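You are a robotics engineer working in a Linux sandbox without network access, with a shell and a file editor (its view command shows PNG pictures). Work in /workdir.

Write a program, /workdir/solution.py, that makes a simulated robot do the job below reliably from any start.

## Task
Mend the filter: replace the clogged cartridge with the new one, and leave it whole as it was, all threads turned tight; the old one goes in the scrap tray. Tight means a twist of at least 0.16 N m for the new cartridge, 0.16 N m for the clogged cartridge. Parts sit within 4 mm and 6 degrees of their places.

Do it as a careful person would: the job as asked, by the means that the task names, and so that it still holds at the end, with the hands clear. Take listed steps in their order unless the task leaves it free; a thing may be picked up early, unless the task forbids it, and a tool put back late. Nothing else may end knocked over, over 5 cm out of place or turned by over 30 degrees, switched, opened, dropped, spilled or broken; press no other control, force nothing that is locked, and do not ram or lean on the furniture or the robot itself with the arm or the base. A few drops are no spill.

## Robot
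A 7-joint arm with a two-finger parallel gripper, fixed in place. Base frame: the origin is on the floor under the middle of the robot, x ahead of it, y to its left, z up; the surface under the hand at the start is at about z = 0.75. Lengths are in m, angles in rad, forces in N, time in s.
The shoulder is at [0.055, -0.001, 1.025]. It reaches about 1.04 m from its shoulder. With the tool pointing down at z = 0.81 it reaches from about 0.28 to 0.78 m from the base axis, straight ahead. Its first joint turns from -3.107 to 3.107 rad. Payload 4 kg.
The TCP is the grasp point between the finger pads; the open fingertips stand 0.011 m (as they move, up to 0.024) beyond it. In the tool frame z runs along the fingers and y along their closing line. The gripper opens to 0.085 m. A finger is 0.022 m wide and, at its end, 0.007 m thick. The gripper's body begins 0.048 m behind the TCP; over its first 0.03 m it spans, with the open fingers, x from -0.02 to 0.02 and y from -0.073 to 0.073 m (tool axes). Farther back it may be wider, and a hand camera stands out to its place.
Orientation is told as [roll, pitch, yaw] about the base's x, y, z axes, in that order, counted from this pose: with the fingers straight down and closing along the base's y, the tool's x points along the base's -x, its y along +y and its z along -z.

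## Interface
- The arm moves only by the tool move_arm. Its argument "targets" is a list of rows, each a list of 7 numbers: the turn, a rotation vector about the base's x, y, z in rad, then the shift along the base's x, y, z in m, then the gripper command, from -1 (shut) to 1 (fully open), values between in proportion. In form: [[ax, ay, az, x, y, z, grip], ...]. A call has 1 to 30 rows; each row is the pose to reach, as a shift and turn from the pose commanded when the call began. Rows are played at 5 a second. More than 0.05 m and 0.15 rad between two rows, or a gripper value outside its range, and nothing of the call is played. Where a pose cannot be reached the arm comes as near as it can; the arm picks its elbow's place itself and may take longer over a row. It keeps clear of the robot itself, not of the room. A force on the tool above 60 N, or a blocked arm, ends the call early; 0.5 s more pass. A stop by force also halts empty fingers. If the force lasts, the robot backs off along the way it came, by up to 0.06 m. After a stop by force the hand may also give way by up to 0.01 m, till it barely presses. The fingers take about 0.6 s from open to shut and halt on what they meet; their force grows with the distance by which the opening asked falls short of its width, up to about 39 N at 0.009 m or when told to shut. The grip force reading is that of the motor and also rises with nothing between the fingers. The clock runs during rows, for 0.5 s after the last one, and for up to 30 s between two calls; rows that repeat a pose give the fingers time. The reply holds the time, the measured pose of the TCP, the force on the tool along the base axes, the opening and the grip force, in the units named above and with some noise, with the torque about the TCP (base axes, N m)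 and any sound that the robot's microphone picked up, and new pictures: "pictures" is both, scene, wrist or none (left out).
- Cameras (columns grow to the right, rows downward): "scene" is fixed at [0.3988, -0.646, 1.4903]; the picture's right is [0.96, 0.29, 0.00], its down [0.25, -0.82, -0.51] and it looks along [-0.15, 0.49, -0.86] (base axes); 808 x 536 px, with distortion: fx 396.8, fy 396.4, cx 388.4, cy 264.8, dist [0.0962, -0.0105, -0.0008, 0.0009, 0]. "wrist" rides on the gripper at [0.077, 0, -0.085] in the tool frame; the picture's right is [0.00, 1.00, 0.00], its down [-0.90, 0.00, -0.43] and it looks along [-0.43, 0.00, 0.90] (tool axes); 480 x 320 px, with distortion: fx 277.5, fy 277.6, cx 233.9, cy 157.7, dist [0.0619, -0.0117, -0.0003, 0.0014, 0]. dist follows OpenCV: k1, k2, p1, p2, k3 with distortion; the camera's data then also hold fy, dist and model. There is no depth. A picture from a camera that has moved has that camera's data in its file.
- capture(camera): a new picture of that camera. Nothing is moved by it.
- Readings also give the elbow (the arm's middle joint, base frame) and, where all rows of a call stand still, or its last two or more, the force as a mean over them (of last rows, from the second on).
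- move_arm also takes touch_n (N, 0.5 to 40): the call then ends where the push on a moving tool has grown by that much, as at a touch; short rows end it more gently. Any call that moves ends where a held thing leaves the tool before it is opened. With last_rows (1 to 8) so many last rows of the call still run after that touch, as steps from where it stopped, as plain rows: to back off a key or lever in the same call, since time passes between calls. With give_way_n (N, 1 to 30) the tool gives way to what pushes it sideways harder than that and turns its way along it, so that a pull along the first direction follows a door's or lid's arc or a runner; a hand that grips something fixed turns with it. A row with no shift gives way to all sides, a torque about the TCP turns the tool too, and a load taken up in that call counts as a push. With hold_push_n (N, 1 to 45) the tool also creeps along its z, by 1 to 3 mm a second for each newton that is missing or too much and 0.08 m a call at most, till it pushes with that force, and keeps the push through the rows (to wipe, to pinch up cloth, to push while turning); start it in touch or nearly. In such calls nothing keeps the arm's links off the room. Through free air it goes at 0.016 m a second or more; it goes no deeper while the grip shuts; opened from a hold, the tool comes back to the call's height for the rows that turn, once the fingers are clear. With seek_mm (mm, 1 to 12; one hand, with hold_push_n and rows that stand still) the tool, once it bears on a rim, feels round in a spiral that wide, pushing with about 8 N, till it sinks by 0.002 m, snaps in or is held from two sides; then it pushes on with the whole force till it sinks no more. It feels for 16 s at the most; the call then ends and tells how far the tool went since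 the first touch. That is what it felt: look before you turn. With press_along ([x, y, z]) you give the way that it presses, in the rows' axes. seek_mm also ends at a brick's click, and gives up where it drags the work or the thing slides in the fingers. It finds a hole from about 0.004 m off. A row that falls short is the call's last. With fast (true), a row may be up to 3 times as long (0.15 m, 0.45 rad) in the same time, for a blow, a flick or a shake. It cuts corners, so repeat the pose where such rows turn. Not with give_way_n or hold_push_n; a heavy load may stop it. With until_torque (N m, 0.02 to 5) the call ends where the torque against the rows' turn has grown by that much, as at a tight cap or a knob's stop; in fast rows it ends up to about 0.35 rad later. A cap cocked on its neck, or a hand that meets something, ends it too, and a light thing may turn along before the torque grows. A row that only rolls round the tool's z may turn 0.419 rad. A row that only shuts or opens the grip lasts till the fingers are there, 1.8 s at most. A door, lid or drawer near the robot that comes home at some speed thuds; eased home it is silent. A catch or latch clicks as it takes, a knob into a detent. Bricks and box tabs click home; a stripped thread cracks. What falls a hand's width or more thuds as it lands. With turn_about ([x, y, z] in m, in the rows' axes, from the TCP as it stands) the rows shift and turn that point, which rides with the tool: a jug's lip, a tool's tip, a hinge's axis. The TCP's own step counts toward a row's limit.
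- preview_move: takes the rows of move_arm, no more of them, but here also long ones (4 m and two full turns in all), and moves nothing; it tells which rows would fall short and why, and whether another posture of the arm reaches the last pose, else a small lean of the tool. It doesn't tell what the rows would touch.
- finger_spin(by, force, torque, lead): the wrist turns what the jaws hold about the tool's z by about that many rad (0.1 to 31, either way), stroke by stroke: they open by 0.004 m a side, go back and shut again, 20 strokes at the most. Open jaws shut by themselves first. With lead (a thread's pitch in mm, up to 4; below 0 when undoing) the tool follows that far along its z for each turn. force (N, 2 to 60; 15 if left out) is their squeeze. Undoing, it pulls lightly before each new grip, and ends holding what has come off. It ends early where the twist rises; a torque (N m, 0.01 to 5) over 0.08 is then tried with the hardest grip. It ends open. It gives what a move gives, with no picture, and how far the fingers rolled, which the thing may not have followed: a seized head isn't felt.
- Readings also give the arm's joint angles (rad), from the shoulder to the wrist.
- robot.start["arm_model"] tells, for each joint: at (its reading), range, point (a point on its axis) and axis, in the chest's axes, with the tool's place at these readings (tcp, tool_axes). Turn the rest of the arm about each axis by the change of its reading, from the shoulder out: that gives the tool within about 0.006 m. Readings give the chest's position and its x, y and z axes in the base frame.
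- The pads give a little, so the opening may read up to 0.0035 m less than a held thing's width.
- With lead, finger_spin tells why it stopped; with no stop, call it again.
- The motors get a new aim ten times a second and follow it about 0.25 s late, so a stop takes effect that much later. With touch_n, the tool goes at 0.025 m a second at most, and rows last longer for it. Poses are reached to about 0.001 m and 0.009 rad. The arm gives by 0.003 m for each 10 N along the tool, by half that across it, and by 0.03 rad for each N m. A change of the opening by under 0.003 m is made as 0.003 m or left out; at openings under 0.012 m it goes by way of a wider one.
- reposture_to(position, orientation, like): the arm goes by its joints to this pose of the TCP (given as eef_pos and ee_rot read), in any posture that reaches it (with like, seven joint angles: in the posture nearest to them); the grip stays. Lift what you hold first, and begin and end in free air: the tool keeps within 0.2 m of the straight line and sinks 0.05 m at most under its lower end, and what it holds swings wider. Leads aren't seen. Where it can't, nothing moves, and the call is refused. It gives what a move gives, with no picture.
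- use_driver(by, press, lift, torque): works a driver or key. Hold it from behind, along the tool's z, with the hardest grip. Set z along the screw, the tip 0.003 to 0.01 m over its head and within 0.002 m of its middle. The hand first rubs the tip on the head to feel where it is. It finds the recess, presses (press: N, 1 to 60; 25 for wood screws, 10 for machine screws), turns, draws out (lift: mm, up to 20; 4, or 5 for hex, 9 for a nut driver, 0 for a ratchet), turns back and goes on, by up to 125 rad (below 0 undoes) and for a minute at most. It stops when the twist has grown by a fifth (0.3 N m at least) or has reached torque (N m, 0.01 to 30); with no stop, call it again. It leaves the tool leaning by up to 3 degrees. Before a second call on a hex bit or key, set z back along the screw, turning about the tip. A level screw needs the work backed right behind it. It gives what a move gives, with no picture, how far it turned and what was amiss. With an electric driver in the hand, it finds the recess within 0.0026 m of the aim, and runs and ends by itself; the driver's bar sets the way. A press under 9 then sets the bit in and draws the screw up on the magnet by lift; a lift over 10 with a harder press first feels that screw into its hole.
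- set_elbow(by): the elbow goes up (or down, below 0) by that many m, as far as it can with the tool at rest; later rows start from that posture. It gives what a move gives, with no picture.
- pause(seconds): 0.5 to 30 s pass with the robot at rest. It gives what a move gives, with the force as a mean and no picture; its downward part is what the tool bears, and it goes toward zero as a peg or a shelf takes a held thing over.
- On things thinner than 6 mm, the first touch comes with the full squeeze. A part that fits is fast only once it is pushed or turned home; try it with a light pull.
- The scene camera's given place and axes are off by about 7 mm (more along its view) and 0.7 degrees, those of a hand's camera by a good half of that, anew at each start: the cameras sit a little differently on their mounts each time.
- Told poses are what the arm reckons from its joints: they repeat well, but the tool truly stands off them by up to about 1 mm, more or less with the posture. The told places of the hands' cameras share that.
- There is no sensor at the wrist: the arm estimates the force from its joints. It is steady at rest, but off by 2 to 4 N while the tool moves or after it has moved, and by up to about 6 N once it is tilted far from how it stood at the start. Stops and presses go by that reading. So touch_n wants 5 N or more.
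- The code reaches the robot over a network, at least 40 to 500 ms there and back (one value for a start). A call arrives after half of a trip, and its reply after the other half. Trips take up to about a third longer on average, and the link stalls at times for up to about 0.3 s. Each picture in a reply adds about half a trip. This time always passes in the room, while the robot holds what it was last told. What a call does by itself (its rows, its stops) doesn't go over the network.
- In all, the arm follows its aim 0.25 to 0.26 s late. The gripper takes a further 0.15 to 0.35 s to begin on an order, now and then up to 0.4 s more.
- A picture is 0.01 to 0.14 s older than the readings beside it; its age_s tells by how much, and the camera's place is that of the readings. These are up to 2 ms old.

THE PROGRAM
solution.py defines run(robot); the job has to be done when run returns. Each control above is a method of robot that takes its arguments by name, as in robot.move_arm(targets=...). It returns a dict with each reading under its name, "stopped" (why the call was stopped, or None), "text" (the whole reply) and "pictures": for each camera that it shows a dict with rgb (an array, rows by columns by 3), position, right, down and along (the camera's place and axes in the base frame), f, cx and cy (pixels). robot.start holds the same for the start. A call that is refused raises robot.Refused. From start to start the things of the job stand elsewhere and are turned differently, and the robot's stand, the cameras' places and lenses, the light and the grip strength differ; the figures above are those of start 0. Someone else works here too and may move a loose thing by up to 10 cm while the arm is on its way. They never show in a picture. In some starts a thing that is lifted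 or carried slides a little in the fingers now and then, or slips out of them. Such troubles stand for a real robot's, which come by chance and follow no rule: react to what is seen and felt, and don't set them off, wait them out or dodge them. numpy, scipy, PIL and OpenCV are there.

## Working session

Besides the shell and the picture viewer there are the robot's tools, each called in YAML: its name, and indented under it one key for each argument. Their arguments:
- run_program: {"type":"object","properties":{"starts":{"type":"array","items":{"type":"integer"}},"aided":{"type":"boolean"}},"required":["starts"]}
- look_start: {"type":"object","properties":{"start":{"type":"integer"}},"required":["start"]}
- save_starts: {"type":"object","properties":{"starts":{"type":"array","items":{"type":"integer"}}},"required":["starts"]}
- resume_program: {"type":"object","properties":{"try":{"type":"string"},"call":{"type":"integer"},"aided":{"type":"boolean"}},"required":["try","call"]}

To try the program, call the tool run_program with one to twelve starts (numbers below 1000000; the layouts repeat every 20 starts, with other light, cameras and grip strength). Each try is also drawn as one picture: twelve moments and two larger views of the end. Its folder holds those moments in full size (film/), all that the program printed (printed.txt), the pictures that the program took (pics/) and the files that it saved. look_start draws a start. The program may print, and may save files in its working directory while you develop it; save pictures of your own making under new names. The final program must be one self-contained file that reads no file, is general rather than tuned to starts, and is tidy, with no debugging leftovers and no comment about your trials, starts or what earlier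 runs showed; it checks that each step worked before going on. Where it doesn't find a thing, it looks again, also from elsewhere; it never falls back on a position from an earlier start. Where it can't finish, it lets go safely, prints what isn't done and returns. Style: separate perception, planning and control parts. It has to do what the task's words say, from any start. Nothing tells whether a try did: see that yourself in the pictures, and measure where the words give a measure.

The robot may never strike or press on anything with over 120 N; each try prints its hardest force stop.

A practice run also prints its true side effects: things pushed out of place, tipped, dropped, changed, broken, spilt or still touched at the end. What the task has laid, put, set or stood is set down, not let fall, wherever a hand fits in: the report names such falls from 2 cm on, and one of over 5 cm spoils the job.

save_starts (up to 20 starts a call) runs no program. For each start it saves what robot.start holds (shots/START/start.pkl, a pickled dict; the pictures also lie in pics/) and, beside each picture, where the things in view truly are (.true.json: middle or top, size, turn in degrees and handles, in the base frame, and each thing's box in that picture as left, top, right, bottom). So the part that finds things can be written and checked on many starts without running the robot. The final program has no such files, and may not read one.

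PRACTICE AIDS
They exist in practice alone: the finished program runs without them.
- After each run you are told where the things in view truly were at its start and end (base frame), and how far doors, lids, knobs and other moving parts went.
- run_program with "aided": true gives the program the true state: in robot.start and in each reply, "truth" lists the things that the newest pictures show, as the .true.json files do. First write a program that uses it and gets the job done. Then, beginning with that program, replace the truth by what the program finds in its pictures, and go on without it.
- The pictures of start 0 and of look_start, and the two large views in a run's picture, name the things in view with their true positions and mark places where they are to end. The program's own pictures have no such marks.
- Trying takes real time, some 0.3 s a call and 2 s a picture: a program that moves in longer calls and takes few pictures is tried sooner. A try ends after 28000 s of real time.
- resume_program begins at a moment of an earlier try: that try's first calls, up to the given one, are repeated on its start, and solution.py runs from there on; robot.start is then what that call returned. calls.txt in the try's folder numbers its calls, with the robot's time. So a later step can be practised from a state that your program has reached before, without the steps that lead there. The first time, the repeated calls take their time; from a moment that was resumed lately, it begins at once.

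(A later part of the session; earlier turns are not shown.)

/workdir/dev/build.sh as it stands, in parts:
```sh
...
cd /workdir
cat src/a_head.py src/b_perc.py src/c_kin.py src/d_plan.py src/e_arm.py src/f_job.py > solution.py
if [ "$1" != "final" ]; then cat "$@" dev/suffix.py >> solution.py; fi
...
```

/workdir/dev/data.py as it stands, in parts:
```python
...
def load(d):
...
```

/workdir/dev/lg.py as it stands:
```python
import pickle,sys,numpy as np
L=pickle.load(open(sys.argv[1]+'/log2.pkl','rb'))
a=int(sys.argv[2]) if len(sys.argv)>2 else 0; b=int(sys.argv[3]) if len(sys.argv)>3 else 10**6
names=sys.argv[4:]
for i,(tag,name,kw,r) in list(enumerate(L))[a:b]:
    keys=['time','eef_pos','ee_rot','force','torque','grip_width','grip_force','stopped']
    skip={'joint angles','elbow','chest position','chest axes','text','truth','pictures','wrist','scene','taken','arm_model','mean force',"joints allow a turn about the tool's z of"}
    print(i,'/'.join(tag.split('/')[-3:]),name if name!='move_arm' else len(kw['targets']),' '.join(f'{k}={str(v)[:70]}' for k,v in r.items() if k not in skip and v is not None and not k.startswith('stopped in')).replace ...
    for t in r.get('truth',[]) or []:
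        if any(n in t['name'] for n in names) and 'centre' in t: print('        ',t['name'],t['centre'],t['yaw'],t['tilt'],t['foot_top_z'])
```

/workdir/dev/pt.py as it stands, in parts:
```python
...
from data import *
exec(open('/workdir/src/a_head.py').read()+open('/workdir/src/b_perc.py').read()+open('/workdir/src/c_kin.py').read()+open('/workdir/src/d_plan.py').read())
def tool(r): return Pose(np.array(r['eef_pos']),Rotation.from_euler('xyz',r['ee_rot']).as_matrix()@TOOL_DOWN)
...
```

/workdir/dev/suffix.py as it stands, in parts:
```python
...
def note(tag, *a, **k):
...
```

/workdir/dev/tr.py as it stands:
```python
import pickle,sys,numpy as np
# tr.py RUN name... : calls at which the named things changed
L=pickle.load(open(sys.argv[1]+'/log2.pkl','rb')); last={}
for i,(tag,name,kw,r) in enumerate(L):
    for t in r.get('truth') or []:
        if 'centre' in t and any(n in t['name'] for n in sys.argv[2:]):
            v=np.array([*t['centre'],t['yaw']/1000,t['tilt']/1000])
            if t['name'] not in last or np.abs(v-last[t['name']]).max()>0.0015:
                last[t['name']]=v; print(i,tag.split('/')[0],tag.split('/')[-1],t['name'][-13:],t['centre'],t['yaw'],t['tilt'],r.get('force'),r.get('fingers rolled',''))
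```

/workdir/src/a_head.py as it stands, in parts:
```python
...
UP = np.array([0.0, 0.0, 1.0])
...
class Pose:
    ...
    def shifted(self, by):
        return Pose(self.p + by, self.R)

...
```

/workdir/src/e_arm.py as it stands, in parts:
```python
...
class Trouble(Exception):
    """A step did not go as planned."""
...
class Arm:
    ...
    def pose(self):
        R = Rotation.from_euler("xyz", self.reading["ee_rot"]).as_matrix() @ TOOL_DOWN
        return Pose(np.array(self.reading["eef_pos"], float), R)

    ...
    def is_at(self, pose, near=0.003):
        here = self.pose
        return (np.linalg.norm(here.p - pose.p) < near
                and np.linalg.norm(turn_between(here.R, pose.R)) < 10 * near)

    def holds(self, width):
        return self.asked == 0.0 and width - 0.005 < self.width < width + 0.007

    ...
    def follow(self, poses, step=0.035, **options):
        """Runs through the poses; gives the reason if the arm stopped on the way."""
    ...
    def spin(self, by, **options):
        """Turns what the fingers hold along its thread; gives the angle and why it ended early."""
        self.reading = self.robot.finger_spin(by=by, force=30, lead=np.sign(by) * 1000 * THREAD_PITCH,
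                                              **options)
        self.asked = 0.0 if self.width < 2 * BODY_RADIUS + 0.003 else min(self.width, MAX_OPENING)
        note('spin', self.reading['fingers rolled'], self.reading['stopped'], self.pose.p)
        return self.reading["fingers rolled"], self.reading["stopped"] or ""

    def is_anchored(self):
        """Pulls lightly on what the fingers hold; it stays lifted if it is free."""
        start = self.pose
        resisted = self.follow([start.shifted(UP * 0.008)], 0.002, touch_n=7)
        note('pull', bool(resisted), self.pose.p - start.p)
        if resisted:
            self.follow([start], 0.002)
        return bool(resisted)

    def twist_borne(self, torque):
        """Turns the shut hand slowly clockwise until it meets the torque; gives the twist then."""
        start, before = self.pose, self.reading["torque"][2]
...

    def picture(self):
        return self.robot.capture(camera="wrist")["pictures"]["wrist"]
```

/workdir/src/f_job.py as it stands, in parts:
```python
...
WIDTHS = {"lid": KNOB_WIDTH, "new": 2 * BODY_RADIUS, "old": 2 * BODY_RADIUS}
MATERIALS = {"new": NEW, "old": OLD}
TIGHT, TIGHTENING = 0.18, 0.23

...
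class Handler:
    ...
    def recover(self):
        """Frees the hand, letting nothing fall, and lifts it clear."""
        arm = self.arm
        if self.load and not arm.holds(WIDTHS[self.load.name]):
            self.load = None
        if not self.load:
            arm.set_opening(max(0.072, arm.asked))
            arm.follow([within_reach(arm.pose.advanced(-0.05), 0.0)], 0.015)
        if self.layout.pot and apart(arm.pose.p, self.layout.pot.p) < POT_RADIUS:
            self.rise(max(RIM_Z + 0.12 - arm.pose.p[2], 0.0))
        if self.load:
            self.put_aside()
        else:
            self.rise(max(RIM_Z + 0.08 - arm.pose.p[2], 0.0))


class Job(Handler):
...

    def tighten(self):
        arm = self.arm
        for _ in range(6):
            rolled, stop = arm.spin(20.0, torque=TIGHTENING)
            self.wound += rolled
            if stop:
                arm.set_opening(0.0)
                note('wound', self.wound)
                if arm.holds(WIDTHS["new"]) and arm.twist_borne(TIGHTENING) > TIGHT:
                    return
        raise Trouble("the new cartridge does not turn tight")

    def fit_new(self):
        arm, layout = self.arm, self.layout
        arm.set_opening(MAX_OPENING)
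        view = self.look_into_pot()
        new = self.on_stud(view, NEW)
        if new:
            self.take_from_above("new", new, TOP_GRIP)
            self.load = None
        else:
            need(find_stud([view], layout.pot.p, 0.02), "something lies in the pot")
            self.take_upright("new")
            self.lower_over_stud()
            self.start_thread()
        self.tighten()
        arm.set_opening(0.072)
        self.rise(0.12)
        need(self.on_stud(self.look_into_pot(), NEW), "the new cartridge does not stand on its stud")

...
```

```bash
cd /workdir && cat > dev/ed.py <<'EOF'
def sub(path, old, new):
    s=open(path).read(); assert s.count(old)==1,(path,old,s.count(old)); open(path,'w').write(s.replace(old,new))
def between(path, start, end, new):
    s=open(path).read(); i=s.index(start); j=s.index(end,i); open(path,'w').write(s[:i]+new+s[j:])
A,B,C,D,E,F=['/workdir/src/'+x for x in ('a_head.py','b_perc.py','c_kin.py','d_plan.py','e_arm.py','f_job.py')]
EOF
python - <<'EOF'
import sys; sys.path.insert(0,'dev')
from ed import *
between(E,"    def is_anchored(self","    def picture(",'''    def is_anchored(self):
        """Pulls lightly on what the fingers hold; it stays lifted if it is free."""
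        start = self.pose
        self.follow([start.shifted(UP * 0.012)], 0.002, touch_n=7)
        anchored = self.pose.p[2] - start.p[2] < 0.004
        note('pull', anchored, self.pose.p - start.p, self.reading['force'])
        if anchored and not self.is_at(start, 0.001):
            self.follow([start], 0.002)
        return anchored

''')
between(F,"    def tighten(self","    def fit_new(",'''    def tighten(self):
        """Screws the cartridge on until the torque is met twice with no turning in between."""
        for _ in range(8):
            rolled, stop = self.arm.spin(20.0, torque=TIGHTENING)
            self.wound += rolled
            if "torque" in stop and rolled < 0.1:
                note('wound', self.wound)
                return
        raise Trouble("the new cartridge does not turn tight")

''')
sub(F,"TIGHT, TIGHTENING = 0.18, 0.23","TIGHTENING = 0.23")
sub(F,"""        if self.load and not arm.holds(WIDTHS[self.load.name]):
            self.load = None
""","""        if self.load and not arm.holds(WIDTHS[self.load.name]):
            self.load = None
        if self.load and self.load.name != "lid" and arm.is_anchored():
            self.load = None
""")
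EOF
dev/build.sh /dev/null
```

```text
1697 solution.py
```

run_program:
  starts: [60,61,62,63,64,65,66,67,68,69,70,71]
  aided: true

```text
start 60: the program ran to its end; ended at 484 s after 131 calls; force stops 0; side effects: none; picture: runs/022_start60/film.png
truly, at the start (base frame, m): clay filter pot middle [0.302, -0.512, 0.82], turned -135.0 degrees; clay filter lid middle [0.302, -0.512, 0.908], turned -135.0 degrees; new cartridge middle [0.133, -0.656, 0.776], turned 54.0 degrees; scrap tray top [0.032, -0.588, 0.754], turned -134.0 degrees; scrap tray middle [0.032, -0.588, 0.767], turned -134.0 degrees
truly, at the end (base frame, m): clay filter pot middle [0.301, -0.513, 0.82], turned -135.0 degrees; clay filter lid middle [0.301, -0.513, 0.908], turned -135.0 degrees; clogged cartridge middle [0.033, -0.584, 0.807], turned 80.0 degrees; scrap tray top [0.032, -0.588, 0.754], turned -134.0 degrees; leaflet middle [0.454, -0.703, 0.883], turned -130.0 degrees; scrap tray middle [0.032, -0.588, 0.767], turned -134.0 degrees
Done.

start 61: the program ran to its end; ended at 521 s after 137 calls; force stops 0; side effects: none; picture: runs/022_start61/film.png
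truly, at the start (base frame, m): clay filter pot middle [0.421, -0.49, 0.82], turned -142.0 degrees; clay filter lid middle [0.421, -0.49, 0.908], turned -142.0 degrees; new cartridge middle [0.279, -0.831, 0.776], turned -179.0 degrees; scrap tray top [0.189, -0.548, 0.754], turned -141.0 degrees; scrap tray middle [0.189, -0.548, 0.767], turned -141.0 degrees
truly, at the end (base frame, m): clay filter pot middle [0.421, -0.49, 0.82], turned -151.0 degrees; clay filter lid middle [0.421, -0.49, 0.908], turned -142.0 degrees; clogged cartridge middle [0.19, -0.547, 0.807], turned 61.0 degrees; scrap tray top [0.189, -0.548, 0.754], turned -141.0 degrees; scrap tray middle [0.189, -0.548, 0.767], turned -141.0 degrees; leaflet middle [0.682, -0.706, 0.883], turned -128.0 degrees
TROUBLE 85 the arm did not get where it was sent (stopped in row 5: the held thing left the tool; the commanded pose is now the measured one)
Done.

start 62: the program ran to its end; ended at 541 s after 161 calls; force stops 0; side effects: none; picture: runs/022_start62/film.png
truly, at the start (base frame, m): clay filter pot middle [0.599, -0.196, 0.82], turned -140.0 degrees; clay filter lid middle [0.599, -0.196, 0.908], turned -140.0 degrees; new cartridge middle [0.629, -0.487, 0.776], turned 174.0 degrees; scrap tray top [0.45, -0.486, 0.754], turned -83.0 degrees
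truly, at the end (base frame, m): clay filter pot middle [0.598, -0.195, 0.82], turned -142.0 degrees; clay filter lid middle [0.598, -0.195, 0.908], turned -141.0 degrees; clogged cartridge middle [0.45, -0.485, 0.807], turned 68.0 degrees; scrap tray top [0.45, -0.486, 0.754], turned -83.0 degrees; leaflet middle [0.882, -0.162, 0.883], turned -98.0 degrees; scrap tray middle [0.45, -0.486, 0.767], turned -83.0 degrees
TROUBLE 92 the arm did not get where it was sent (stopped in row 5: the held thing left the tool; the commanded pose is now the measured one)
Done.

start 63: the program ran to its end; ended at 477 s after 117 calls; force stops 0; side effects: none; picture: runs/022_start63/film.png
truly, at the start (base frame, m): clay filter pot middle [0.349, -0.485, 0.82], turned -146.0 degrees; clay filter lid middle [0.349, -0.485, 0.908], turned -146.0 degrees; new cartridge middle [0.281, -0.696, 0.776], turned -148.0 degrees; scrap tray top [0.135, -0.598, 0.754], turned -144.0 degrees; scrap tray middle [0.135, -0.598, 0.767], turned -144.0 degrees
truly, at the end (base frame, m): clay filter pot middle [0.349, -0.485, 0.82], turned -146.0 degrees; clay filter lid middle [0.349, -0.486, 0.908], turned -146.0 degrees; clogged cartridge middle [0.136, -0.598, 0.807], turned 72.0 degrees; scrap tray top [0.135, -0.598, 0.754], turned -144.0 degrees; scrap tray middle [0.135, -0.598, 0.767], turned -144.0 degrees; leaflet middle [0.624, -0.636, 0.883], turned -135.0 degrees
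Done.

start 64: the program ran to its end; ended at 639 s after 176 calls; force stops 0; side effects: none; picture: runs/022_start64/film.png
truly, at the start (base frame, m): clay filter pot middle [0.247, -0.523, 0.82], turned 161.0 degrees; clay filter lid middle [0.247, -0.523, 0.908], turned 161.0 degrees; new cartridge middle [0.183, -0.764, 0.776], turned 103.0 degrees; scrap tray top [0.006, -0.622, 0.754], turned -134.0 degrees; leaflet middle [0.532, -0.661, 0.883], turned -139.0 degrees
truly, at the end (base frame, m): clay filter pot middle [0.247, -0.52, 0.82], turned -27.0 degrees; clay filter lid middle [0.247, -0.521, 0.908], turned 163.0 degrees; clogged cartridge middle [0.007, -0.62, 0.807], turned 4.0 degrees; scrap tray top [0.006, -0.622, 0.754], turned -134.0 degrees; leaflet middle [0.532, -0.661, 0.883], turned -139.0 degrees; scrap tray middle [0.006, -0.622, 0.767], turned -134.0 degrees
TROUBLE 87 the arm did not get where it was sent (stopped in row 9: the held thing left the tool; the commanded pose is now the measured one)
TROUBLE 108 the arm did not get where it was sent (stopped in row 5: the held thing left the tool; the commanded pose is now the measured one)
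Done.

start 65: the program ran to its end; ended at 519 s after 133 calls; force stops 0; side effects: none; picture: runs/022_start65/film.png
truly, at the start (base frame, m): clay filter pot middle [0.382, -0.487, 0.82], turned -115.0 degrees; clay filter lid middle [0.382, -0.487, 0.908], turned -115.0 degrees; new cartridge middle [0.312, -0.723, 0.776], turned -127.0 degrees; scrap tray top [0.159, -0.62, 0.754], turned -121.0 degrees; scrap tray middle [0.159, -0.62, 0.767], turned -121.0 degrees
truly, at the end (base frame, m): clay filter pot middle [0.382, -0.487, 0.82], turned -115.0 degrees; clay filter lid middle [0.383, -0.487, 0.908], turned -114.0 degrees; clogged cartridge middle [0.161, -0.617, 0.807], turned 87.0 degrees; scrap tray top [0.159, -0.62, 0.754], turned -121.0 degrees; leaflet middle [0.603, -0.668, 0.883], turned -140.0 degrees; scrap tray middle [0.159, -0.62, 0.767], turned -121.0 degrees
Done.

start 66: the program ran to its end; ended at 80 s after 37 calls; force stops 0; side effects: none; picture: runs/022_start66/film.png
truly, at the start (base frame, m): clay filter pot middle [0.371, -0.398, 0.82], turned -149.0 degrees; clay filter lid middle [0.371, -0.398, 0.908], turned -149.0 degrees; new cartridge middle [0.206, -0.663, 0.776], turned -85.0 degrees; scrap tray top [0.069, -0.487, 0.754], turned -160.0 degrees
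truly, at the end (base frame, m): clay filter pot middle [0.371, -0.398, 0.82], turned -149.0 degrees; clay filter lid middle [0.371, -0.398, 0.908], turned -149.0 degrees; new cartridge middle [0.216, -0.643, 0.776], turned 113.0 degrees; scrap tray top [0.069, -0.487, 0.754], turned -160.0 degrees
TROUBLE 26 the arm did not get where it was sent (out of reach)
TROUBLE 30 the arm did not get where it was sent (out of reach)
TROUBLE 34 the arm did not get where it was sent (out of reach)
Not done: stand the new cartridge up; take the lid off; put the clogged cartridge in the scrap tray; screw the new cartridge on tight; put the lid back (the arm did not get where it was sent (out of reach)).

start 67: the program ran to its end; ended at 547 s after 132 calls; force stops 0; side effects: none; picture: runs/022_start67/film.png
truly, at the start (base frame, m): clay filter pot middle [0.255, -0.589, 0.82], turned 165.0 degrees; clay filter lid middle [0.255, -0.589, 0.908], turned 165.0 degrees; new cartridge middle [0.005, -0.759, 0.776], turned -32.0 degrees; scrap tray top [0.011, -0.563, 0.754], turned 163.0 degrees; scrap tray middle [0.011, -0.563, 0.767], turned 163.0 degrees
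truly, at the end (base frame, m): clay filter pot middle [0.255, -0.589, 0.82], turned 156.0 degrees; clay filter lid middle [0.255, -0.589, 0.908], turned 165.0 degrees; clogged cartridge middle [0.023, -0.556, 0.807], turned 19.0 degrees; scrap tray top [0.011, -0.563, 0.754], turned 163.0 degrees; leaflet middle [0.361, -0.882, 0.883], turned 178.0 degrees; scrap tray middle [0.011, -0.563, 0.767], turned 163.0 degrees
Done.

start 68: the program ran to its end; ended at 472 s after 118 calls; force stops 0; side effects: none; picture: runs/022_start68/film.png
truly, at the start (base frame, m): clay filter pot middle [0.285, -0.373, 0.82], turned 176.0 degrees; clay filter lid middle [0.285, -0.373, 0.908], turned 176.0 degrees; new cartridge middle [0.176, -0.59, 0.776], turned 20.0 degrees; scrap tray top [0.026, -0.477, 0.754], turned -127.0 degrees
truly, at the end (base frame, m): clay filter pot middle [0.285, -0.374, 0.82], turned 176.0 degrees; clay filter lid middle [0.286, -0.374, 0.908], turned 175.0 degrees; clogged cartridge middle [0.028, -0.476, 0.807], turned 23.0 degrees; scrap tray top [0.026, -0.477, 0.754], turned -127.0 degrees; leaflet middle [0.514, -0.615, 0.883], turned -127.0 degrees; scrap tray middle [0.026, -0.477, 0.767], turned -127.0 degrees
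Done.

start 69: the program ran to its end; ended at 466 s after 115 calls; force stops 0; side effects: none; picture: runs/022_start69/film.png
truly, at the start (base frame, m): clay filter pot middle [0.347, -0.421, 0.82], turned 179.0 degrees; clay filter lid middle [0.347, -0.421, 0.908], turned 179.0 degrees; new cartridge middle [0.219, -0.68, 0.776], turned -2.0 degrees; scrap tray top [0.088, -0.518, 0.754], turned -157.0 degrees
truly, at the end (base frame, m): clay filter pot middle [0.347, -0.421, 0.82], turned 179.0 degrees; clay filter lid middle [0.346, -0.421, 0.908], turned 179.0 degrees; clogged cartridge middle [0.091, -0.516, 0.807], turned 31.0 degrees; scrap tray top [0.088, -0.519, 0.754], turned -157.0 degrees; scrap tray middle [0.088, -0.519, 0.767], turned -157.0 degrees; leaflet middle [0.623, -0.63, 0.883], turned -135.0 degrees
Done.

start 70: the program ran to its end; ended at 469 s after 116 calls; force stops 0; side effects: none; picture: runs/022_start70/film.png
truly, at the start (base frame, m): clay filter pot middle [0.351, -0.305, 0.82], turned -169.0 degrees; clay filter lid middle [0.351, -0.305, 0.908], turned -169.0 degrees; new cartridge middle [0.246, -0.648, 0.776], turned 24.0 degrees; scrap tray top [0.134, -0.426, 0.754], turned -121.0 degrees; scrap tray middle [0.134, -0.426, 0.767], turned -121.0 degrees
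truly, at the end (base frame, m): clay filter pot middle [0.351, -0.304, 0.82], turned -171.0 degrees; clay filter lid middle [0.352, -0.304, 0.908], turned -169.0 degrees; clogged cartridge middle [0.137, -0.423, 0.807], turned 43.0 degrees; scrap tray top [0.134, -0.426, 0.754], turned -121.0 degrees; scrap tray middle [0.134, -0.426, 0.767], turned -121.0 degrees; leaflet middle [0.598, -0.583, 0.883], turned -132.0 degrees
Done.

start 71: the program ran to its end; ended at 482 s after 116 calls; force stops 0; side effects: none; picture: runs/022_start71/film.png
truly, at the start (base frame, m): clay filter pot middle [0.247, -0.379, 0.82], turned -133.0 degrees; clay filter lid middle [0.247, -0.379, 0.908], turned -133.0 degrees; new cartridge middle [0.148, -0.68, 0.776], turned 131.0 degrees; scrap tray top [0.068, -0.515, 0.754], turned -147.0 degrees; scrap tray middle [0.068, -0.515, 0.767], turned -147.0 degrees
truly, at the end (base frame, m): clay filter pot middle [0.247, -0.379, 0.82], turned -134.0 degrees; clay filter lid middle [0.247, -0.38, 0.908], turned -134.0 degrees; clogged cartridge middle [0.071, -0.515, 0.807], turned 85.0 degrees; scrap tray top [0.068, -0.515, 0.754], turned -147.0 degrees; scrap tray middle [0.068, -0.515, 0.767], turned -147.0 degrees
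Done.
```

```bash
cd /workdir; for s in 61 62 64; do echo "== $s"; python dev/tr.py runs/022_start$s "new cart" pot | cut -c1-150 | awk '$1>70' | head -48; done
```

```text
== 61
83 attempt set_opening new cartridge [0.282, -0.392, 0.804] 145.0 0 [0.2, -1.1, 0.8] 
84 attempt move new cartridge [0.281, -0.392, 0.818] 145.0 0 [0.4, -0.6, -1.5] 
85 attempt move new cartridge [0.282, -0.384, 0.803] 148.0 0 [-0.1, 1.3, -0.6] 
106 attempt move new cartridge [0.282, -0.384, 0.819] 148.0 0 [0.7, 0.5, -1.9] 
107 attempt move new cartridge [0.398, -0.518, 0.963] -86.0 0 [1.8, 0.6, -1.3] 
110 attempt move new cartridge [0.42, -0.491, 0.855] -85.0 0 [0.5, 0.7, -1.4] 
111 attempt feel_towards new cartridge [0.421, -0.49, 0.83] -86.0 0 [0.5, 0.4, -1.7] 
113 attempt start_thread new cartridge [0.421, -0.49, 0.829] 171.0 0 [-1.0, 3.8, 3.6] 
114 attempt start_thread new cartridge [0.421, -0.49, 0.829] 68.0 0 [1.1, 3.7, 4.3] 
116 attempt spin new cartridge [0.421, -0.49, 0.825] -11.0 0 [1.1, 1.2, -0.7] 13.963
117 attempt spin ay filter pot [0.421, -0.49, 0.82] -149.0 0 [1.8, 0.0, -0.5] 1.239
117 attempt spin new cartridge [0.421, -0.49, 0.825] -89.0 0 [1.8, 0.0, -0.5] 1.239
118 attempt spin ay filter pot [0.421, -0.49, 0.82] -151.0 0 [0.2, 0.7, 1.1] 0.0
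== 62
80 attempt move new cartridge [0.401, -0.374, 0.804] -174.0 1 [0.9, -1.6, -1.5] 
91 attempt move new cartridge [0.401, -0.375, 0.818] -174.0 0 [-1.0, -1.5, -2.1] 
92 attempt move new cartridge [0.426, -0.29, 0.776] 169.0 92 [0.5, -2.3, -1.6] 
93 attempt set_opening new cartridge [0.439, -0.292, 0.776] 161.0 92 [1.4, -2.7, -2.1] 
114 attempt move new cartridge [0.439, -0.292, 0.791] 161.0 92 [1.3, -1.9, -1.5] 
116 attempt move new cartridge [0.634, -0.053, 0.983] 107.0 19 [1.3, -0.4, -2.8] 
117 attempt move new cartridge [0.656, -0.018, 0.835] 98.0 8 [1.9, -1.0, -2.3] 
119 attempt move new cartridge [0.658, -0.013, 0.836] 98.0 2 [1.5, -1.6, -2.5] 
120 attempt feel_towards new cartridge [0.659, -0.013, 0.804] 98.0 2 [2.0, -0.9, -0.5] 
121 attempt set_opening new cartridge [0.659, -0.011, 0.803] 98.0 0 [2.1, -0.5, -0.6] 
129 attempt move new cartridge [0.658, -0.01, 0.818] 98.0 0 [1.5, -1.9, -3.3] 
130 attempt move new cartridge [0.594, -0.23, 0.968] 131.0 0 [0.8, -1.0, -3.7] 
133 attempt move new cartridge [0.599, -0.197, 0.856] 131.0 0 [1.0, -0.6, -3.0] 
134 attempt feel_towards new cartridge [0.598, -0.196, 0.83] 131.0 0 [1.6, -0.9, -0.6] 
136 attempt start_thread new cartridge [0.598, -0.196, 0.829] 28.0 0 [-0.2, -2.0, 3.3] 
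137 attempt start_thread new cartridge [0.598, -0.196, 0.829] -76.0 0 [0.3, -3.5, 3.3] 
138 attempt is_anchored ay filter pot [0.597, -0.195, 0.82] -140.0 0 [-0.2, -2.1, -4.3] 
140 attempt spin new cartridge [0.598, -0.195, 0.825] -166.0 0 [0.5, -0.6, -0.1] 14.137
141 attempt spin new cartridge [0.598, -0.195, 0.825] 136.0 0 [0.3, -1.1, -1.3] 0.733
142 attempt spin ay filter pot [0.598, -0.195, 0.82] -142.0 0 [1.5, -1.9, -2.7] 0.017
142 attempt spin new cartridge [0.598, -0.195, 0.825] 133.0 0 [1.5, -1.9, -2.7] 0.017
== 64
99 attempt spin ay filter pot [0.248, -0.521, 0.82] -142.0 0 [-1.8, 0.8, -1.0] -1.1
102 attempt spin ay filter pot [0.246, -0.521, 0.82] -83.0 0 [-1.7, 0.5, -0.6] -1.1
120 attempt spin ay filter pot [0.247, -0.52, 0.82] -26.0 0 [-0.3, -0.4, -0.1] -1.1
145 attempt move new cartridge [0.227, -0.34, 0.818] 74.0 0 [-3.0, -0.1, -2.8] 
146 attempt move new cartridge [0.217, -0.54, 0.968] 153.0 1 [-0.6, 0.7, -2.6] 
149 attempt move new cartridge [0.246, -0.521, 0.857] 153.0 1 [0.5, -0.6, -1.1] 
150 attempt feel_towards new cartridge [0.247, -0.521, 0.83] 153.0 0 [-0.6, 0.0, -0.3] 
152 attempt start_thread new cartridge [0.247, -0.521, 0.829] 50.0 0 [-0.2, -2.5, 4.2] 
153 attempt start_thread new cartridge [0.247, -0.521, 0.829] -53.0 0 [-4.5, 1.4, 4.8] 
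155 attempt spin new cartridge [0.247, -0.52, 0.825] -143.0 0 [-1.2, 0.3, -1.5] 14.137
156 attempt spin new cartridge [0.247, -0.52, 0.825] 160.0 0 [-1.2, -0.3, -1.3] 0.716
157 attempt spin new cartridge [0.247, -0.52, 0.825] 158.0 0 [-1.2, -0.2, 0.1] 0.017
```

```bash
cd /workdir && grep -h -E "wound|stud touch|seek|final" runs/022_*/notes.txt | cut -d' ' -f2- | sort | tr '\n' ';' ; echo; cat runs/022_start66/notes.txt; python dev/lg.py runs/022_start66 20 31 "new cart" | cut -c1-230
```

```text
final [-0.0,-0.5,132.0];final [0.0,-0.1,132.0];final [0.0,-0.9,132.0];final [0.2,0.1,132.0];final [0.5,-0.1,132.0];final [0.6,-0.5,132.0];final [0.6,-0.9,132.0];final [0.6,0.3,132.0];final [0.9,0.0,132.0];final [0.9,0.1,132.0];final [1.0,-0.3,132.0];stud touch [-0.1,0.5,-1.1];stud touch [-0.1,0.6,-1.1];stud touch [-0.2,-0.3,-0.8];stud touch [-0.4,0.8,-0.4];stud touch [0.4,0.5,-0.7];stud touch [0.5,0.5,0.1];stud touch [0.6,0.9,1.3];stud touch [0.8,0.9,-1.0];stud touch [0.9,0.0,-0.5];stud touch [0.9,0.3,0.1];stud touch [1.4,1.2,-0.6];wound 18.5;wound 18.5;wound 18.5;wound 18.5;wound 18.5;wound 18.6;wound 18.6;wound 18.6;wound 18.6;wound 18.8;wound 18.8;
3 round 1 lid_err[-0.6,0.5]
16 calib 0.98 [1.2,0.5,-3.3,-1.4,-2.3,-4.0] lid_err[0.2,0.7]
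16 leaflet 0.738
16 tray 0.749 tray_err[0.8,2.1]
16 cartridge 1.54 cart_err[-0.5,0.8,0.0] tilt 92/92
16 grasp 2.59 97 0.072
19 cartridge 1.59 cart_err[0.7,2.7,0.0] tilt 92/92
21 take 0.000263
24 held 1.02 0.98 0.904 [1.5,-0.0,-0.1] cart_err[0.8,1.9,0.5] tilt 92/92
26 TROUBLE the arm did not get where it was sent (out of reach)
30 TROUBLE the arm did not get where it was sent (out of reach)
34 TROUBLE the arm did not get where it was sent (out of reach)
20 pick_up/take/move 5 time=44.6 p=[0.2075,-0.6647,0.8178] r=[0.0,0.084,1.644] f=[0.5,0.4,0.6] t=[0.09,-0.04,0.07] gwidth=0.0722 gf=0.1
         new cartridge [0.206, -0.663, 0.776] -85.0 92 [0.747, 0.804]
21 pick_up/take/feel_towards 13 time=47.8 p=[0.2076,-0.6689,0.7777] r=[0.002,0.093,1.653] f=[1.0,1.2,1.7] t=[-0.12,0.06,-0.03] gwidth=0.0722 gf=0.1
         new cartridge [0.206, -0.663, 0.776] -85.0 92 [0.747, 0.804]
22 pick_up/take/set_opening 3 time=50.0 p=[0.2071,-0.6687,0.7779] r=[-0.002,0.093,1.653] f=[1.3,1.1,1.1] t=[-0.07,0.08,-0.07] gwidth=0.0492 gf=21.2
         new cartridge [0.206, -0.663, 0.776] -114.0 92 [0.747, 0.805]
23 pick_up/rise/move 4 time=51.4 p=[0.207,-0.6695,0.7924] r=[0.0,0.093,1.653] f=[1.4,1.5,-2.0] t=[-0.2,0.07,-0.26] gwidth=0.0492 gf=21.6
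         new cartridge [0.207, -0.663, 0.79] -114.0 92 [0.761, 0.819]
24 stand_up/check_load/look capture 
         new cartridge [0.207, -0.663, 0.79] -114.0 92 [0.761, 0.819]
25 put_aside/set_down/move 19 time=56.4 p=[0.205,-0.639,0.8243] r=[-0.023,0.07,-0.26] f=[1.4,-1.5,17.7] t=[0.07,-0.23,-0.13] gwidth=0.0 gf=12.1
         new cartridge [0.216, -0.643, 0.775] 111.0 92 [0.741, 0.809]
26 put_aside/set_down/move 4 time=57.9 p=[0.2049,-0.638,0.8245] r=[-0.017,0.073,-0.267] f=[2.6,-2.9,37.5] t=[-0.03,-0.35,-0.13] gwidth=0.0 gf=12.1
         new cartridge [0.216, -0.642, 0.776] 111.0 92 [0.741, 0.81]
27 attempt/recover/set_opening 3 time=63.9 p=[0.204,-0.6287,0.7942] r=[0.019,0.096,-0.264] f=[3.5,0.6,1.6] t=[-0.02,0.1,0.01] gwidth=0.0781 gf=1.0
         new cartridge [0.216, -0.642, 0.775] 111.0 92 [0.741, 0.81]
28 attempt/recover 6 time=65.7 p=[0.2069,-0.6301,0.8416] r=[0.023,0.098,-0.263] f=[1.1,0.8,-0.5] t=[-0.09,0.08,-0.19] gwidth=0.0729 gf=0.0
         new cartridge [0.216, -0.643, 0.776] 113.0 92 [0.742, 0.809]
29 recover/rise/move 11 time=68.5 p=[0.2065,-0.6303,0.9697] r=[0.023,0.098,-0.263] f=[-0.7,1.4,-0.4] t=[-0.15,-0.3,0.04] gwidth=0.0729 gf=0.1
         new cartridge [0.216, -0.643, 0.776] 113.0 92 [0.742, 0.809]
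30 look_around/travel/move 30 time=72.0 p=[0.1713,-0.504,1.1872] r=[0.014,0.099,-0.265] f=[0.0,0.8,-2.4] t=[-0.02,-0.08,-0.12] gwidth=0.0729 gf=0.1 out of reach,approached as far as the arm can=row 9 (row 9: joint 6 at its end (1 
         new cartridge [0.216, -0.643, 0.776] 113.0 92 [0.742, 0.809]
```

```bash
cd /workdir && python - <<'EOF'
import pickle
L=pickle.load(open('runs/022_start66/log2.pkl','rb'))
for i in (25,26,29,30,34):
    print(i,L[i][3]['text'].replace('\n',' | ')[:900]);print()
import numpy as np
np.set_printoptions(precision=3,suppress=True)
print(np.array(L[25][2]['targets']))
print(np.array(L[30][2]['targets'])[::3])
EOF
python dev/lg.py runs/022_start64 80 124 "clogged" | cut -c1-200 | grep -v capture | awk '/clogged/{printf "   >> %s %s %s %s %s %s %s\n",$3,$4,$5,$6,$7,$8,$9; next}{print}' | sed 's/stopped=stopped//; s/ t=\[[^]]*\]//; s/ time=[0-9.]*//' | head -80
```

```text
25 time: 56.4 | eef_pos: [0.205, -0.639, 0.8243] | ee_rot: [-0.023, 0.07, -0.26] | force: [1.4, -1.5, 17.7] | mean force: [1.44, -1.62, 17.59] | torque: [0.07, -0.23, -0.13] | grip_width: 0.0 | grip_force: 12.1 | joint angles: [-1.073, 1.098, 0.691, 0.887, -0.548, 1.319, -1.812] | elbow: [0.233, -0.334, 1.2129] | joints allow a turn about the tool's z of: [1.396, -5.411] | chest position: [-0.0002, 0.0004, 1.0249] | chest axes: [[1.0, 0.0, 0.0001], [0.0, 1.0, -0.0004], [-0.0001, 0.0004, 1.0]]

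26 time: 57.9 | eef_pos: [0.2049, -0.638, 0.8245] | ee_rot: [-0.017, 0.073, -0.267] | force: [2.6, -2.9, 37.5] | mean force: [2.34, -2.95, 37.03] | torque: [-0.03, -0.35, -0.13] | grip_width: 0.0 | grip_force: 12.1 | joint angles: [-1.075, 1.101, 0.691, 0.876, -0.548, 1.33, -1.822] | elbow: [0.233, -0.3348, 1.2111] | joints allow a turn about the tool's z of: [1.396, -5.411] | chest position: [-0.0002, 0.0008, 1.0246] | chest axes: [[1.0, 0.0, 0.0002], [0.0, 1.0, -0.0008], [-0.0002, 0.0008, 1.0]]

29 time: 68.5 | eef_pos: [0.2065, -0.6303, 0.9697] | ee_rot: [0.023, 0.098, -0.263] | force: [-0.7, 1.4, -0.4] | mean force: [-0.67, 1.27, -0.51] | torque: [-0.15, -0.3, 0.04] | grip_width: 0.0729 | grip_force: 0.1 | joint angles: [-1.159, 1.03, 0.696, 0.499, -0.503, 1.765, -1.916] | elbow: [0.199, -0.335, 1.238] | joints allow a turn about the tool's z of: [1.222, -5.236] | chest position: [-0.0, 0.0002, 1.0248] | chest axes: [[1.0, 0.0, 0.0], [0.0, 1.0, 0.0], [0.0, 0.0, 1.0]]

30 time: 72.0 | eef_pos: [0.1713, -0.504, 1.1872] | ee_rot: [0.014, 0.099, -0.265] | force: [0.0, 0.8, -2.4] | torque: [-0.02, -0.08, -0.12] | grip_width: 0.0729 | grip_force: 0.1 | joint angles: [-1.236, 0.632, 0.255, 0.515, -0.072, 2.061, -1.993] | elbow: [0.1371, -0.2379, 1.363] | out of reach, approached as far as the arm can: row 9 (row 9: joint 6 at its end (1 is at the shoulder); short by 0.011 m and 0.017 rad) | joints allow a turn about the tool's z of: [1.047, -5.061] | chest position: [-0.0, 0.0002, 1.0248] | chest axes: [[1.0, 0.0, 0.0], [0.0, 1.0, 0.0], [0.0, 0.0, 1.0]]

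34 time: 76.2 | eef_pos: [0.1696, -0.4954, 1.1997] | ee_rot: [-0.002, 0.089, -0.265] | force: [1.0, 0.9, -0.6] | torque: [0.08, 0.0, -0.1] | grip_width: 0.0729 | grip_force: 0.0 | joint angles: [-1.248, 0.593, 0.195, 0.538, -0.031, 2.054, -2.007] | elbow: [0.13, -0.2258, 1.3729] | out of reach, approached as far as the arm can: row 1 (row 1: joint 6 at its end (1 is at the shoulder); short by 0.009 m and 0.017 rad) | joints allow a turn about the tool's z of: [1.047, -5.061] | chest position: [-0.0, 0.0002, 1.0248] | chest axes: [[1.0, 0.0, 0.0], [0.0, 1.0, 0.0], [0.0, 0.0, 1.0]]

[[ 0.     0.     0.     0.     0.     0.015 -1.   ]
 [ 0.008 -0.005 -0.119 -0.     0.002  0.015 -1.   ]
 [ 0.015 -0.009 -0.239 -0.     0.004  0.015 -1.   ]
 [ 0.021 -0.012 -0.359 -0.001  0.007  0.015 -1.   ]
 [ 0.026 -0.015 -0.478 -0.001  0.009  0.015 -1.   ]
 [ 0.031 -0.017 -0.598 -0.001  0.011  0.015 -1.   ]
 [ 0.034 -0.018 -0.718 -0.001  0.013  0.015 -1.   ]
 [ 0.037 -0.019 -0.837 -0.002  0.016  0.015 -1.   ]
 [ 0.038 -0.019 -0.957 -0.002  0.018  0.015 -1.   ]
 [ 0.039 -0.018 -1.077 -0.002  0.02   0.015 -1.   ]
 [ 0.038 -0.017 -1.197 -0.002  0.022  0.015 -1.   ]
 [ 0.036 -0.016 -1.317 -0.002  0.025  0.015 -1.   ]
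 [ 0.033 -0.014 -1.436 -0.003  0.027  0.015 -1.   ]
 [ 0.028 -0.012 -1.556 -0.003  0.029  0.015 -1.   ]
 [ 0.021 -0.01  -1.676 -0.003  0.031  0.015 -1.   ]
 [ 0.014 -0.008 -1.795 -0.003  0.034  0.015 -1.   ]
 [ 0.004 -0.005 -1.915 -0.004  0.036  0.015 -1.   ]
 [ 0.004 -0.005 -1.915 -0.004  0.036  0.015 -1.   ]
 [ 0.004 -0.005 -1.915 -0.004  0.036  0.015 -1.   ]]
[[ 0.     0.    -0.    -0.004  0.015  0.025  0.694]
 [ 0.     0.    -0.    -0.016  0.059  0.101  0.694]
 [ 0.     0.    -0.    -0.029  0.103  0.177  0.694]
 [ 0.    -0.    -0.    -0.041  0.147  0.252  0.694]
 [-0.027 -0.055  0.358 -0.024  0.176  0.252  0.694]
 [-0.068 -0.089  0.718 -0.008  0.204  0.252  0.694]
 [-0.12  -0.098  1.078  0.008  0.233  0.252  0.694]
 [-0.178 -0.079  1.437  0.025  0.262  0.252  0.694]
 [-0.239 -0.028  1.794  0.041  0.29   0.252  0.694]
 [-0.296  0.06   2.145  0.057  0.319  0.252  0.694]]
80 remove_old/unscrew/is_anchored 9  in row 4: the f on the tool changed by as much as was aske p=[0.2469,-0.5227,0.8639] r=[-0.015,-0.002,-2.618] f=[-1.4,0.1,0.0] t=[0.04,-0
   >> [0.247, -0.523, 0.83] 81.0 0 [0.776, 0.883]
81 remove_old/unscrew/spin finger_spin p=[0.2467,-0.5226,0.8641] r=[-0.007,0.014,-1.518] f=[0.0,0.2,-0.1] gwidth=0.0733 gf=0.0 fingers rolled=-1.1 strokes=2
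   >> [0.247, -0.523, 0.83] 144.0 0 [0.776, 0.883]
82 remove_old/unscrew/set_opening 3 p=[0.2466,-0.5226,0.8643] r=[-0.007,0.014,-1.518] f=[-0.2,0.3,0.0] gwidth=0.0491 gf=35.8
   >> [0.247, -0.523, 0.83] 144.0 0 [0.776, 0.883]
83 remove_old/unscrew/is_anchored 9  in row 4: the f on the tool changed by as much as was aske p=[0.2466,-0.5226,0.8643] r=[-0.007,0.014,-1.518] f=[-0.1,0.5,-0.1] t=[0.0,0.1
   >> [0.247, -0.523, 0.83] 144.0 0 [0.776, 0.883]
84 remove_old/unscrew/spin finger_spin p=[0.2454,-0.5234,0.8648] r=[-0.005,0.012,-1.487] f=[-2.1,-0.6,-0.9] gwidth=0.0736 gf=0.1 fingers rolled=-1.1 strokes=2
   >> [0.246, -0.523, 0.83] -153.0 0 [0.776, 0.883]
85 remove_old/unscrew/set_opening 3 p=[0.246,-0.5236,0.8651] r=[-0.007,0.012,-1.487] f=[-1.5,0.6,1.7] gwidth=0.0491 gf=35.4
   >> [0.246, -0.522, 0.83] -153.0 0 [0.776, 0.884]
86 remove_old/unscrew/is_anchored 9 p=[0.2454,-0.5231,0.8766] r=[-0.005,0.011,-1.487] f=[-2.1,0.4,-3.7] gwidth=0.0491 gf=35.1
   >> [0.246, -0.522, 0.842] -153.0 0 [0.788, 0.895]
87 unscrew/rise/move 11  in row 9: the held thing left the tool; the commanded pose is  p=[0.2453,-0.5233,0.9867] r=[-0.005,0.014,-1.48] f=[-0.8,0.4,-1.5]
   >> [0.247, -0.523, 0.83] -140.0 0 [0.776, 0.883]
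88 attempt/recover/set_opening 3 p=[0.2455,-0.5234,0.9871] r=[-0.005,0.012,-1.48] f=[-1.0,0.4,-1.3] gwidth=0.0724 gf=0.1
   >> [0.247, -0.523, 0.83] -140.0 0 [0.776, 0.883]
89 attempt/recover 6 p=[0.2453,-0.5234,1.0367] r=[-0.005,0.012,-1.48] f=[-0.4,1.5,-1.3] gwidth=0.0724 gf=0.1
   >> [0.247, -0.523, 0.83] -140.0 0 [0.776, 0.883]
90 recover/rise/move 3 p=[0.2453,-0.5235,1.0367] r=[-0.005,0.012,-1.48] f=[-0.4,1.5,-1.4] gwidth=0.0724 gf=0.1
   >> [0.247, -0.523, 0.83] -140.0 0 [0.776, 0.883]
91 recover/rise/move 3 p=[0.2453,-0.5235,1.0367] r=[-0.005,0.012,-1.48] f=[-0.4,1.6,-1.3] gwidth=0.0724 gf=0.1
   >> [0.247, -0.523, 0.83] -140.0 0 [0.776, 0.883]
92 attempt/remove_old/set_opening 3 p=[0.2453,-0.5235,1.0367] r=[-0.005,0.012,-1.48] f=[-0.4,1.5,-1.3] gwidth=0.0852 gf=0.0
   >> [0.247, -0.523, 0.83] -140.0 0 [0.776, 0.883]
93 hover/travel/move 25 p=[0.2473,-0.522,1.0369] r=[0.0,-0.002,2.044] f=[-2.3,-0.2,0.3] gwidth=0.0852 gf=0.1
   >> [0.247, -0.523, 0.83] -140.0 0 [0.776, 0.883]
94 hover/travel/move 5 p=[0.2463,-0.5211,1.0049] r=[0.0,0.003,1.921] f=[-0.2,0.0,-0.3] gwidth=0.0852 gf=0.1
   >> [0.247, -0.523, 0.83] -140.0 0 [0.776, 0.883]
   >> [0.247, -0.523, 0.83] -140.0 0 [0.776, 0.883]
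96 take_from_above/take/move 10 p=[0.2462,-0.5207,0.897] r=[0.0,0.003,1.921] f=[-1.9,0.3,0.6] gwidth=0.0852 gf=0.1
   >> [0.247, -0.523, 0.83] -140.0 0 [0.776, 0.883]
97 take_from_above/take/feel_towards 13 p=[0.246,-0.5204,0.8564] r=[0.0,-0.005,1.922] f=[-0.6,-0.3,1.3] gwidth=0.0852 gf=0.0
   >> [0.247, -0.523, 0.83] -140.0 0 [0.776, 0.883]
98 take_from_above/take/set_opening 3 p=[0.2459,-0.5205,0.8569] r=[0.0,-0.005,1.922] f=[-0.2,-0.2,0.9] gwidth=0.0491 gf=34.2
   >> [0.247, -0.523, 0.83] -140.0 0 [0.776, 0.883]
99 remove_old/unscrew/spin finger_spin p=[0.2471,-0.5202,0.8575] r=[-0.002,-0.007,2.999] f=[-1.8,0.8,-1.0] gwidth=0.0736 gf=0.0 fingers rolled=-1.1 strokes=2
   >> [0.248, -0.521, 0.83] -80.0 0 [0.776, 0.883]
100 remove_old/unscrew/set_opening 3 p=[0.2471,-0.521,0.8574] r=[0.002,-0.007,2.998] f=[-0.8,-1.2,-0.4] gwidth=0.0491 gf=35.3
   >> [0.248, -0.521, 0.83] -80.0 0 [0.776, 0.883]
101 remove_old/unscrew/is_anchored 9  in row 4: the f on the tool changed by as much as was aske p=[0.2471,-0.5209,0.8574] r=[0.001,-0.007,2.997] f=[0.9,-1.4,0.7] t=[-0.04,0.
   >> [0.248, -0.521, 0.83] -80.0 0 [0.776, 0.883]
102 remove_old/unscrew/spin finger_spin p=[0.2459,-0.5215,0.8581] r=[-0.002,0.002,-2.205] f=[-1.7,0.5,-0.6] gwidth=0.0736 gf=0.1 fingers rolled=-1.1 strokes=3
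   >> [0.246, -0.521, 0.83] -21.0 0 [0.776, 0.883]
103 remove_old/unscrew/set_opening 3 p=[0.2459,-0.5215,0.8582] r=[-0.002,0.002,-2.205] f=[-1.6,0.5,-0.8] gwidth=0.0491 gf=35.6
   >> [0.246, -0.521, 0.83] -21.0 0 [0.776, 0.883]
104 remove_old/unscrew/is_anchored 9  in row 4: the f on the tool changed by as much as was aske p=[0.2459,-0.5215,0.8583] r=[-0.002,0.0,-2.205] f=[-1.3,1.0,-1.0] t=[-0.13,-0
   >> [0.246, -0.521, 0.83] -21.0 0 [0.776, 0.883]
105 remove_old/unscrew/spin finger_spin p=[0.2461,-0.5208,0.8581] r=[-0.001,0.0,-1.098] f=[-1.8,0.0,-1.0] gwidth=0.0733 gf=0.0 fingers rolled=-1.1 strokes=2
   >> [0.246, -0.521, 0.83] 42.0 0 [0.776, 0.883]
106 remove_old/unscrew/set_opening 3 p=[0.2459,-0.521,0.8582] r=[-0.001,0.0,-1.098] f=[-1.7,0.1,-0.7] gwidth=0.0491 gf=35.6
   >> [0.246, -0.521, 0.83] 42.0 0 [0.776, 0.883]
107 remove_old/unscrew/is_anchored 9 p=[0.2459,-0.521,0.8708] r=[-0.001,-0.002,-1.098] f=[-1.3,1.7,-0.9] gwidth=0.0491 gf=36.0
   >> [0.246, -0.521, 0.842] 42.0 0 [0.789, 0.896]
108 unscrew/rise/move 11  in row 5: the held thing left the tool; the commanded pose is  p=[0.2463,-0.5209,0.9362] r=[-0.002,-0.002,-1.105] f=[-1.0,-1.0,-1.5] t=[0.08,-0.14,0
   >> [0.246, -0.521, 0.83] 34.0 0 [0.776, 0.883]
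109 attempt/recover/set_opening 3 p=[0.2461,-0.5209,0.9363] r=[-0.002,0.0,-1.105] f=[-1.3,-0.8,-1.9] gwidth=0.0721 gf=0.1
   >> [0.246, -0.521, 0.83] 34.0 0 [0.776, 0.883]
110 attempt/recover 6 p=[0.247,-0.5209,0.9866] r=[-0.002,0.0,-1.105] f=[-0.1,-0.6,-0.7] gwidth=0.0721 gf=0.0
   >> [0.246, -0.521, 0.83] 34.0 0 [0.776, 0.883]
111 recover/rise/move 4 p=[0.2464,-0.5209,1.0096] r=[-0.002,0.0,-1.105] f=[-1.0,-0.3,-0.2] gwidth=0.0721 gf=0.1
   >> [0.246, -0.521, 0.83] 34.0 0 [0.776, 0.883]
112 recover/rise/move 3 p=[0.2464,-0.5208,1.0095] r=[-0.002,0.0,-1.105] f=[-1.0,-0.3,-0.2] gwidth=0.0721 gf=0.1
   >> [0.246, -0.521, 0.83] 34.0 0 [0.776, 0.883]
113 attempt/remove_old/set_opening 3 p=[0.2464,-0.5208,1.0095] r=[-0.002,0.0,-1.105] f=[-1.0,-0.3,-0.1] gwidth=0.0852 gf=0.0
   >> [0.246, -0.521, 0.83] 34.0 0 [0.776, 0.883]
114 hover/travel/move 26 p=[0.2467,-0.5216,1.0098] r=[-0.002,-0.003,2.389] f=[-1.7,0.6,0.3] gwidth=0.0852 gf=0.0
   >> [0.246, -0.521, 0.83] 34.0 0 [0.776, 0.883]
115 hover/travel/move 7 p=[0.2471,-0.5213,1.005] r=[-0.001,0.003,1.923] f=[-1.1,0.5,0.5] gwidth=0.0852 gf=0.0
   >> [0.246, -0.521, 0.83] 34.0 0 [0.776, 0.883]
   >> [0.246, -0.521, 0.83] 34.0 0 [0.776, 0.883]
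117 take_from_above/take/move 10 p=[0.2455,-0.5193,0.8966] r=[-0.002,-0.002,1.925] f=[-0.8,1.1,-1.5] gwidth=0.0852 gf=0.2
   >> [0.246, -0.521, 0.83] 34.0 0 [0.776, 0.883]
118 take_from_above/take/feel_towards 12 p=[0.2453,-0.5194,0.8575] r=[0.007,0.0,1.925] f=[-1.3,0.6,-1.2] gwidth=0.0852 gf=0.1
   >> [0.246, -0.521, 0.83] 34.0 0 [0.776, 0.883]
119 take_from_above/take/set_opening 3 p=[0.2454,-0.5195,0.8578] r=[0.007,0.0,1.921] f=[-1.7,1.0,1.6] gwidth=0.0491 gf=34.6
   >> [0.246, -0.521, 0.83] 34.0 0 [0.776, 0.883]
120 remove_old/unscrew/spin finger_spin p=[0.2462,-0.5203,0.8587] r=[0.001,0.0,3.004] f=[-0.3,-0.4,-0.1] gwidth=0.0733 gf=0.0 fingers rolled=-1.1 strokes=2
   >> [0.247, -0.52, 0.83] 90.0 0 [0.776, 0.883]
```

```bash
cd /workdir && grep -E "tray|held|down|grasp|elbow" runs/022_start67/notes.txt; python dev/tr.py runs/022_start67 clogged | tail -8 | cut -c1-150; echo; grep -h "tray " runs/022_*/notes.txt | awk '{print $3,$4}' | tr '\n' ';'; echo; python dev/lg.py runs/022_start64 120 126 "clogged" | cut -c1-200
```

```text
16 tray 0.712 tray_err[1.0,2.4]
16 grasp 2.92 112 0.072
24 held 0.85 0.774 0.811 [-2.9,2.2,-1.0] cart_err[-2.7,2.2,0.2] tilt 92/92
27 held 0.638 0.698 0.919 [3.1,2.3,6.1] cart_err[-1.7,-0.7,-3.9] tilt 103/92
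30 down 0.00281
32 grasp 0.0394 44.5 0.072
41 held 0.995 0.945 0.88 [0.4,1.9,0.9] cart_err[0.4,0.0,1.9] tilt 92/92
44 held 1.05 0.976 0.927 [0.8,-0.1,-0.8] cart_err[0.7,0.8,-0.9] tilt 0/1
45 down -0.000778
56 held 1.08 1.04 0.991 [0.1,0.5,1.1] lid_err[-1.0,0.5]
57 down 0.000813
84 tray 0.698 tray_err[11.5,7.6]
85 held 0.95 0.89 0.85 [0.0,0.8,-2.9] old_err[-0.5,1.2,-2.8] tilt 0/1
87 down -0.0021
103 held 1 0.94 0.879 [-0.2,0.3,-0.7] cart_err[0.4,1.0,-0.9] tilt 0/0
126 held 1.09 1.04 1 [-0.4,0.9,-0.2] lid_err[-1.2,0.2]
128 down -0.000475
75 attempt spin ged cartridge [0.255, -0.589, 0.83] 148.0 0 [1.0, -0.6, 0.4] -1.1
78 attempt spin ged cartridge [0.255, -0.589, 0.83] -148.0 0 [0.7, -0.6, 0.0] -1.1
80 attempt is_anchored ged cartridge [0.255, -0.588, 0.842] -148.0 0 [0.6, -1.2, -0.9] 
81 attempt move ged cartridge [0.255, -0.589, 0.969] -148.0 0 [0.6, -1.1, -1.7] 
82 attempt move ged cartridge [0.054, -0.566, 0.997] 52.0 2 [2.1, -0.8, -0.3] 
83 attempt move ged cartridge [0.012, -0.561, 0.896] 18.0 1 [2.9, 0.3, -0.4] 
86 attempt move ged cartridge [0.024, -0.557, 0.857] 18.0 1 [1.0, -1.1, -0.4] 
87 attempt feel_towards ged cartridge [0.023, -0.556, 0.808] 18.0 1 [1.6, -0.3, 0.2] 

0.661 tray_err[2.7,-0.8];0.678 tray_err[2.4,1.4];0.738 tray_err[-1.8,1.4];0.728 tray_err[1.6,0.4];0.784 ;0.66 tray_err[-3.7,3.3];0.792 tray_err[-1.4,0.6];0.704 ;0.687 tray_err[-2.4,1.3];0.691 tray_err[0.8,0.4];0.752 tray_err[-0.3,3.3];0.837 tray_err[2.3,2.9];0.664 tray_err[-0.0,4.4];0.692 tray_err[2.2,3.6];0.749 tray_err[0.8,2.1];0.712 tray_err[1.0,2.4];0.698 tray_err[11.5,7.6];0.724 tray_err[3.1,1.4];0.787 tray_err[1.8,3.5];0.757 tray_err[0.6,2.1];0.675 tray_err[3.7,0.4];0.714 tray_err[3.6,1.6];0.676 tray_err[2.6,3.5];0.707 tray_err[0.1,3.5];0.755 tray_err[3.1,3.1];
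120 remove_old/unscrew/spin finger_spin time=420.1 p=[0.2462,-0.5203,0.8587] r=[0.001,0.0,3.004] f=[-0.3,-0.4,-0.1] t=[0.13,-0.04,-0.15] gwidth=0.0733 gf=0.0 fingers rolled=-1.1 strokes=2
         clogged cartridge [0.247, -0.52, 0.83] 90.0 0 [0.776, 0.883]
121 remove_old/unscrew/set_opening 3 time=422.2 p=[0.2462,-0.5204,0.8588] r=[0.001,0.0,3.004] f=[-0.5,-0.3,0.0] t=[0.1,-0.1,-0.11] gwidth=0.0488 gf=34.9
         clogged cartridge [0.247, -0.52, 0.83] 90.0 0 [0.776, 0.883]
122 remove_old/unscrew/is_anchored 9 stopped=stopped in row 4: the f on the tool changed by as much as was aske time=423.7 p=[0.2462,-0.5204,0.8588] r=[0.001,0.0,3.004] f=[0.0,0.5,-0.3] t=[0.03,0.17,0
         clogged cartridge [0.247, -0.521, 0.83] 90.0 0 [0.776, 0.883]
123 remove_old/unscrew/spin finger_spin time=430.9 p=[0.2462,-0.5203,0.859] r=[0.0,0.0,-2.176] f=[-2.4,-0.7,-1.5] t=[0.18,-0.3,0.05] gwidth=0.0733 gf=0.1 fingers rolled=-1.1 strokes=2
         clogged cartridge [0.247, -0.52, 0.83] 154.0 0 [0.776, 0.883]
124 remove_old/unscrew/set_opening 3 time=433.1 p=[0.2462,-0.5203,0.8592] r=[0.002,-0.002,-2.182] f=[-1.4,-1.5,-0.8] t=[0.2,-0.13,0.06] gwidth=0.0488 gf=36.3
         clogged cartridge [0.247, -0.52, 0.83] 153.0 1 [0.776, 0.884]
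125 remove_old/unscrew/is_anchored 9 time=435.5 p=[0.2463,-0.5204,0.871] r=[0.002,-0.002,-2.182] f=[-1.9,0.2,-3.0] t=[0.06,-0.12,-0.02] gwidth=0.0488 gf=36.2
         clogged cartridge [0.247, -0.52, 0.842] 153.0 1 [0.788, 0.896]
```

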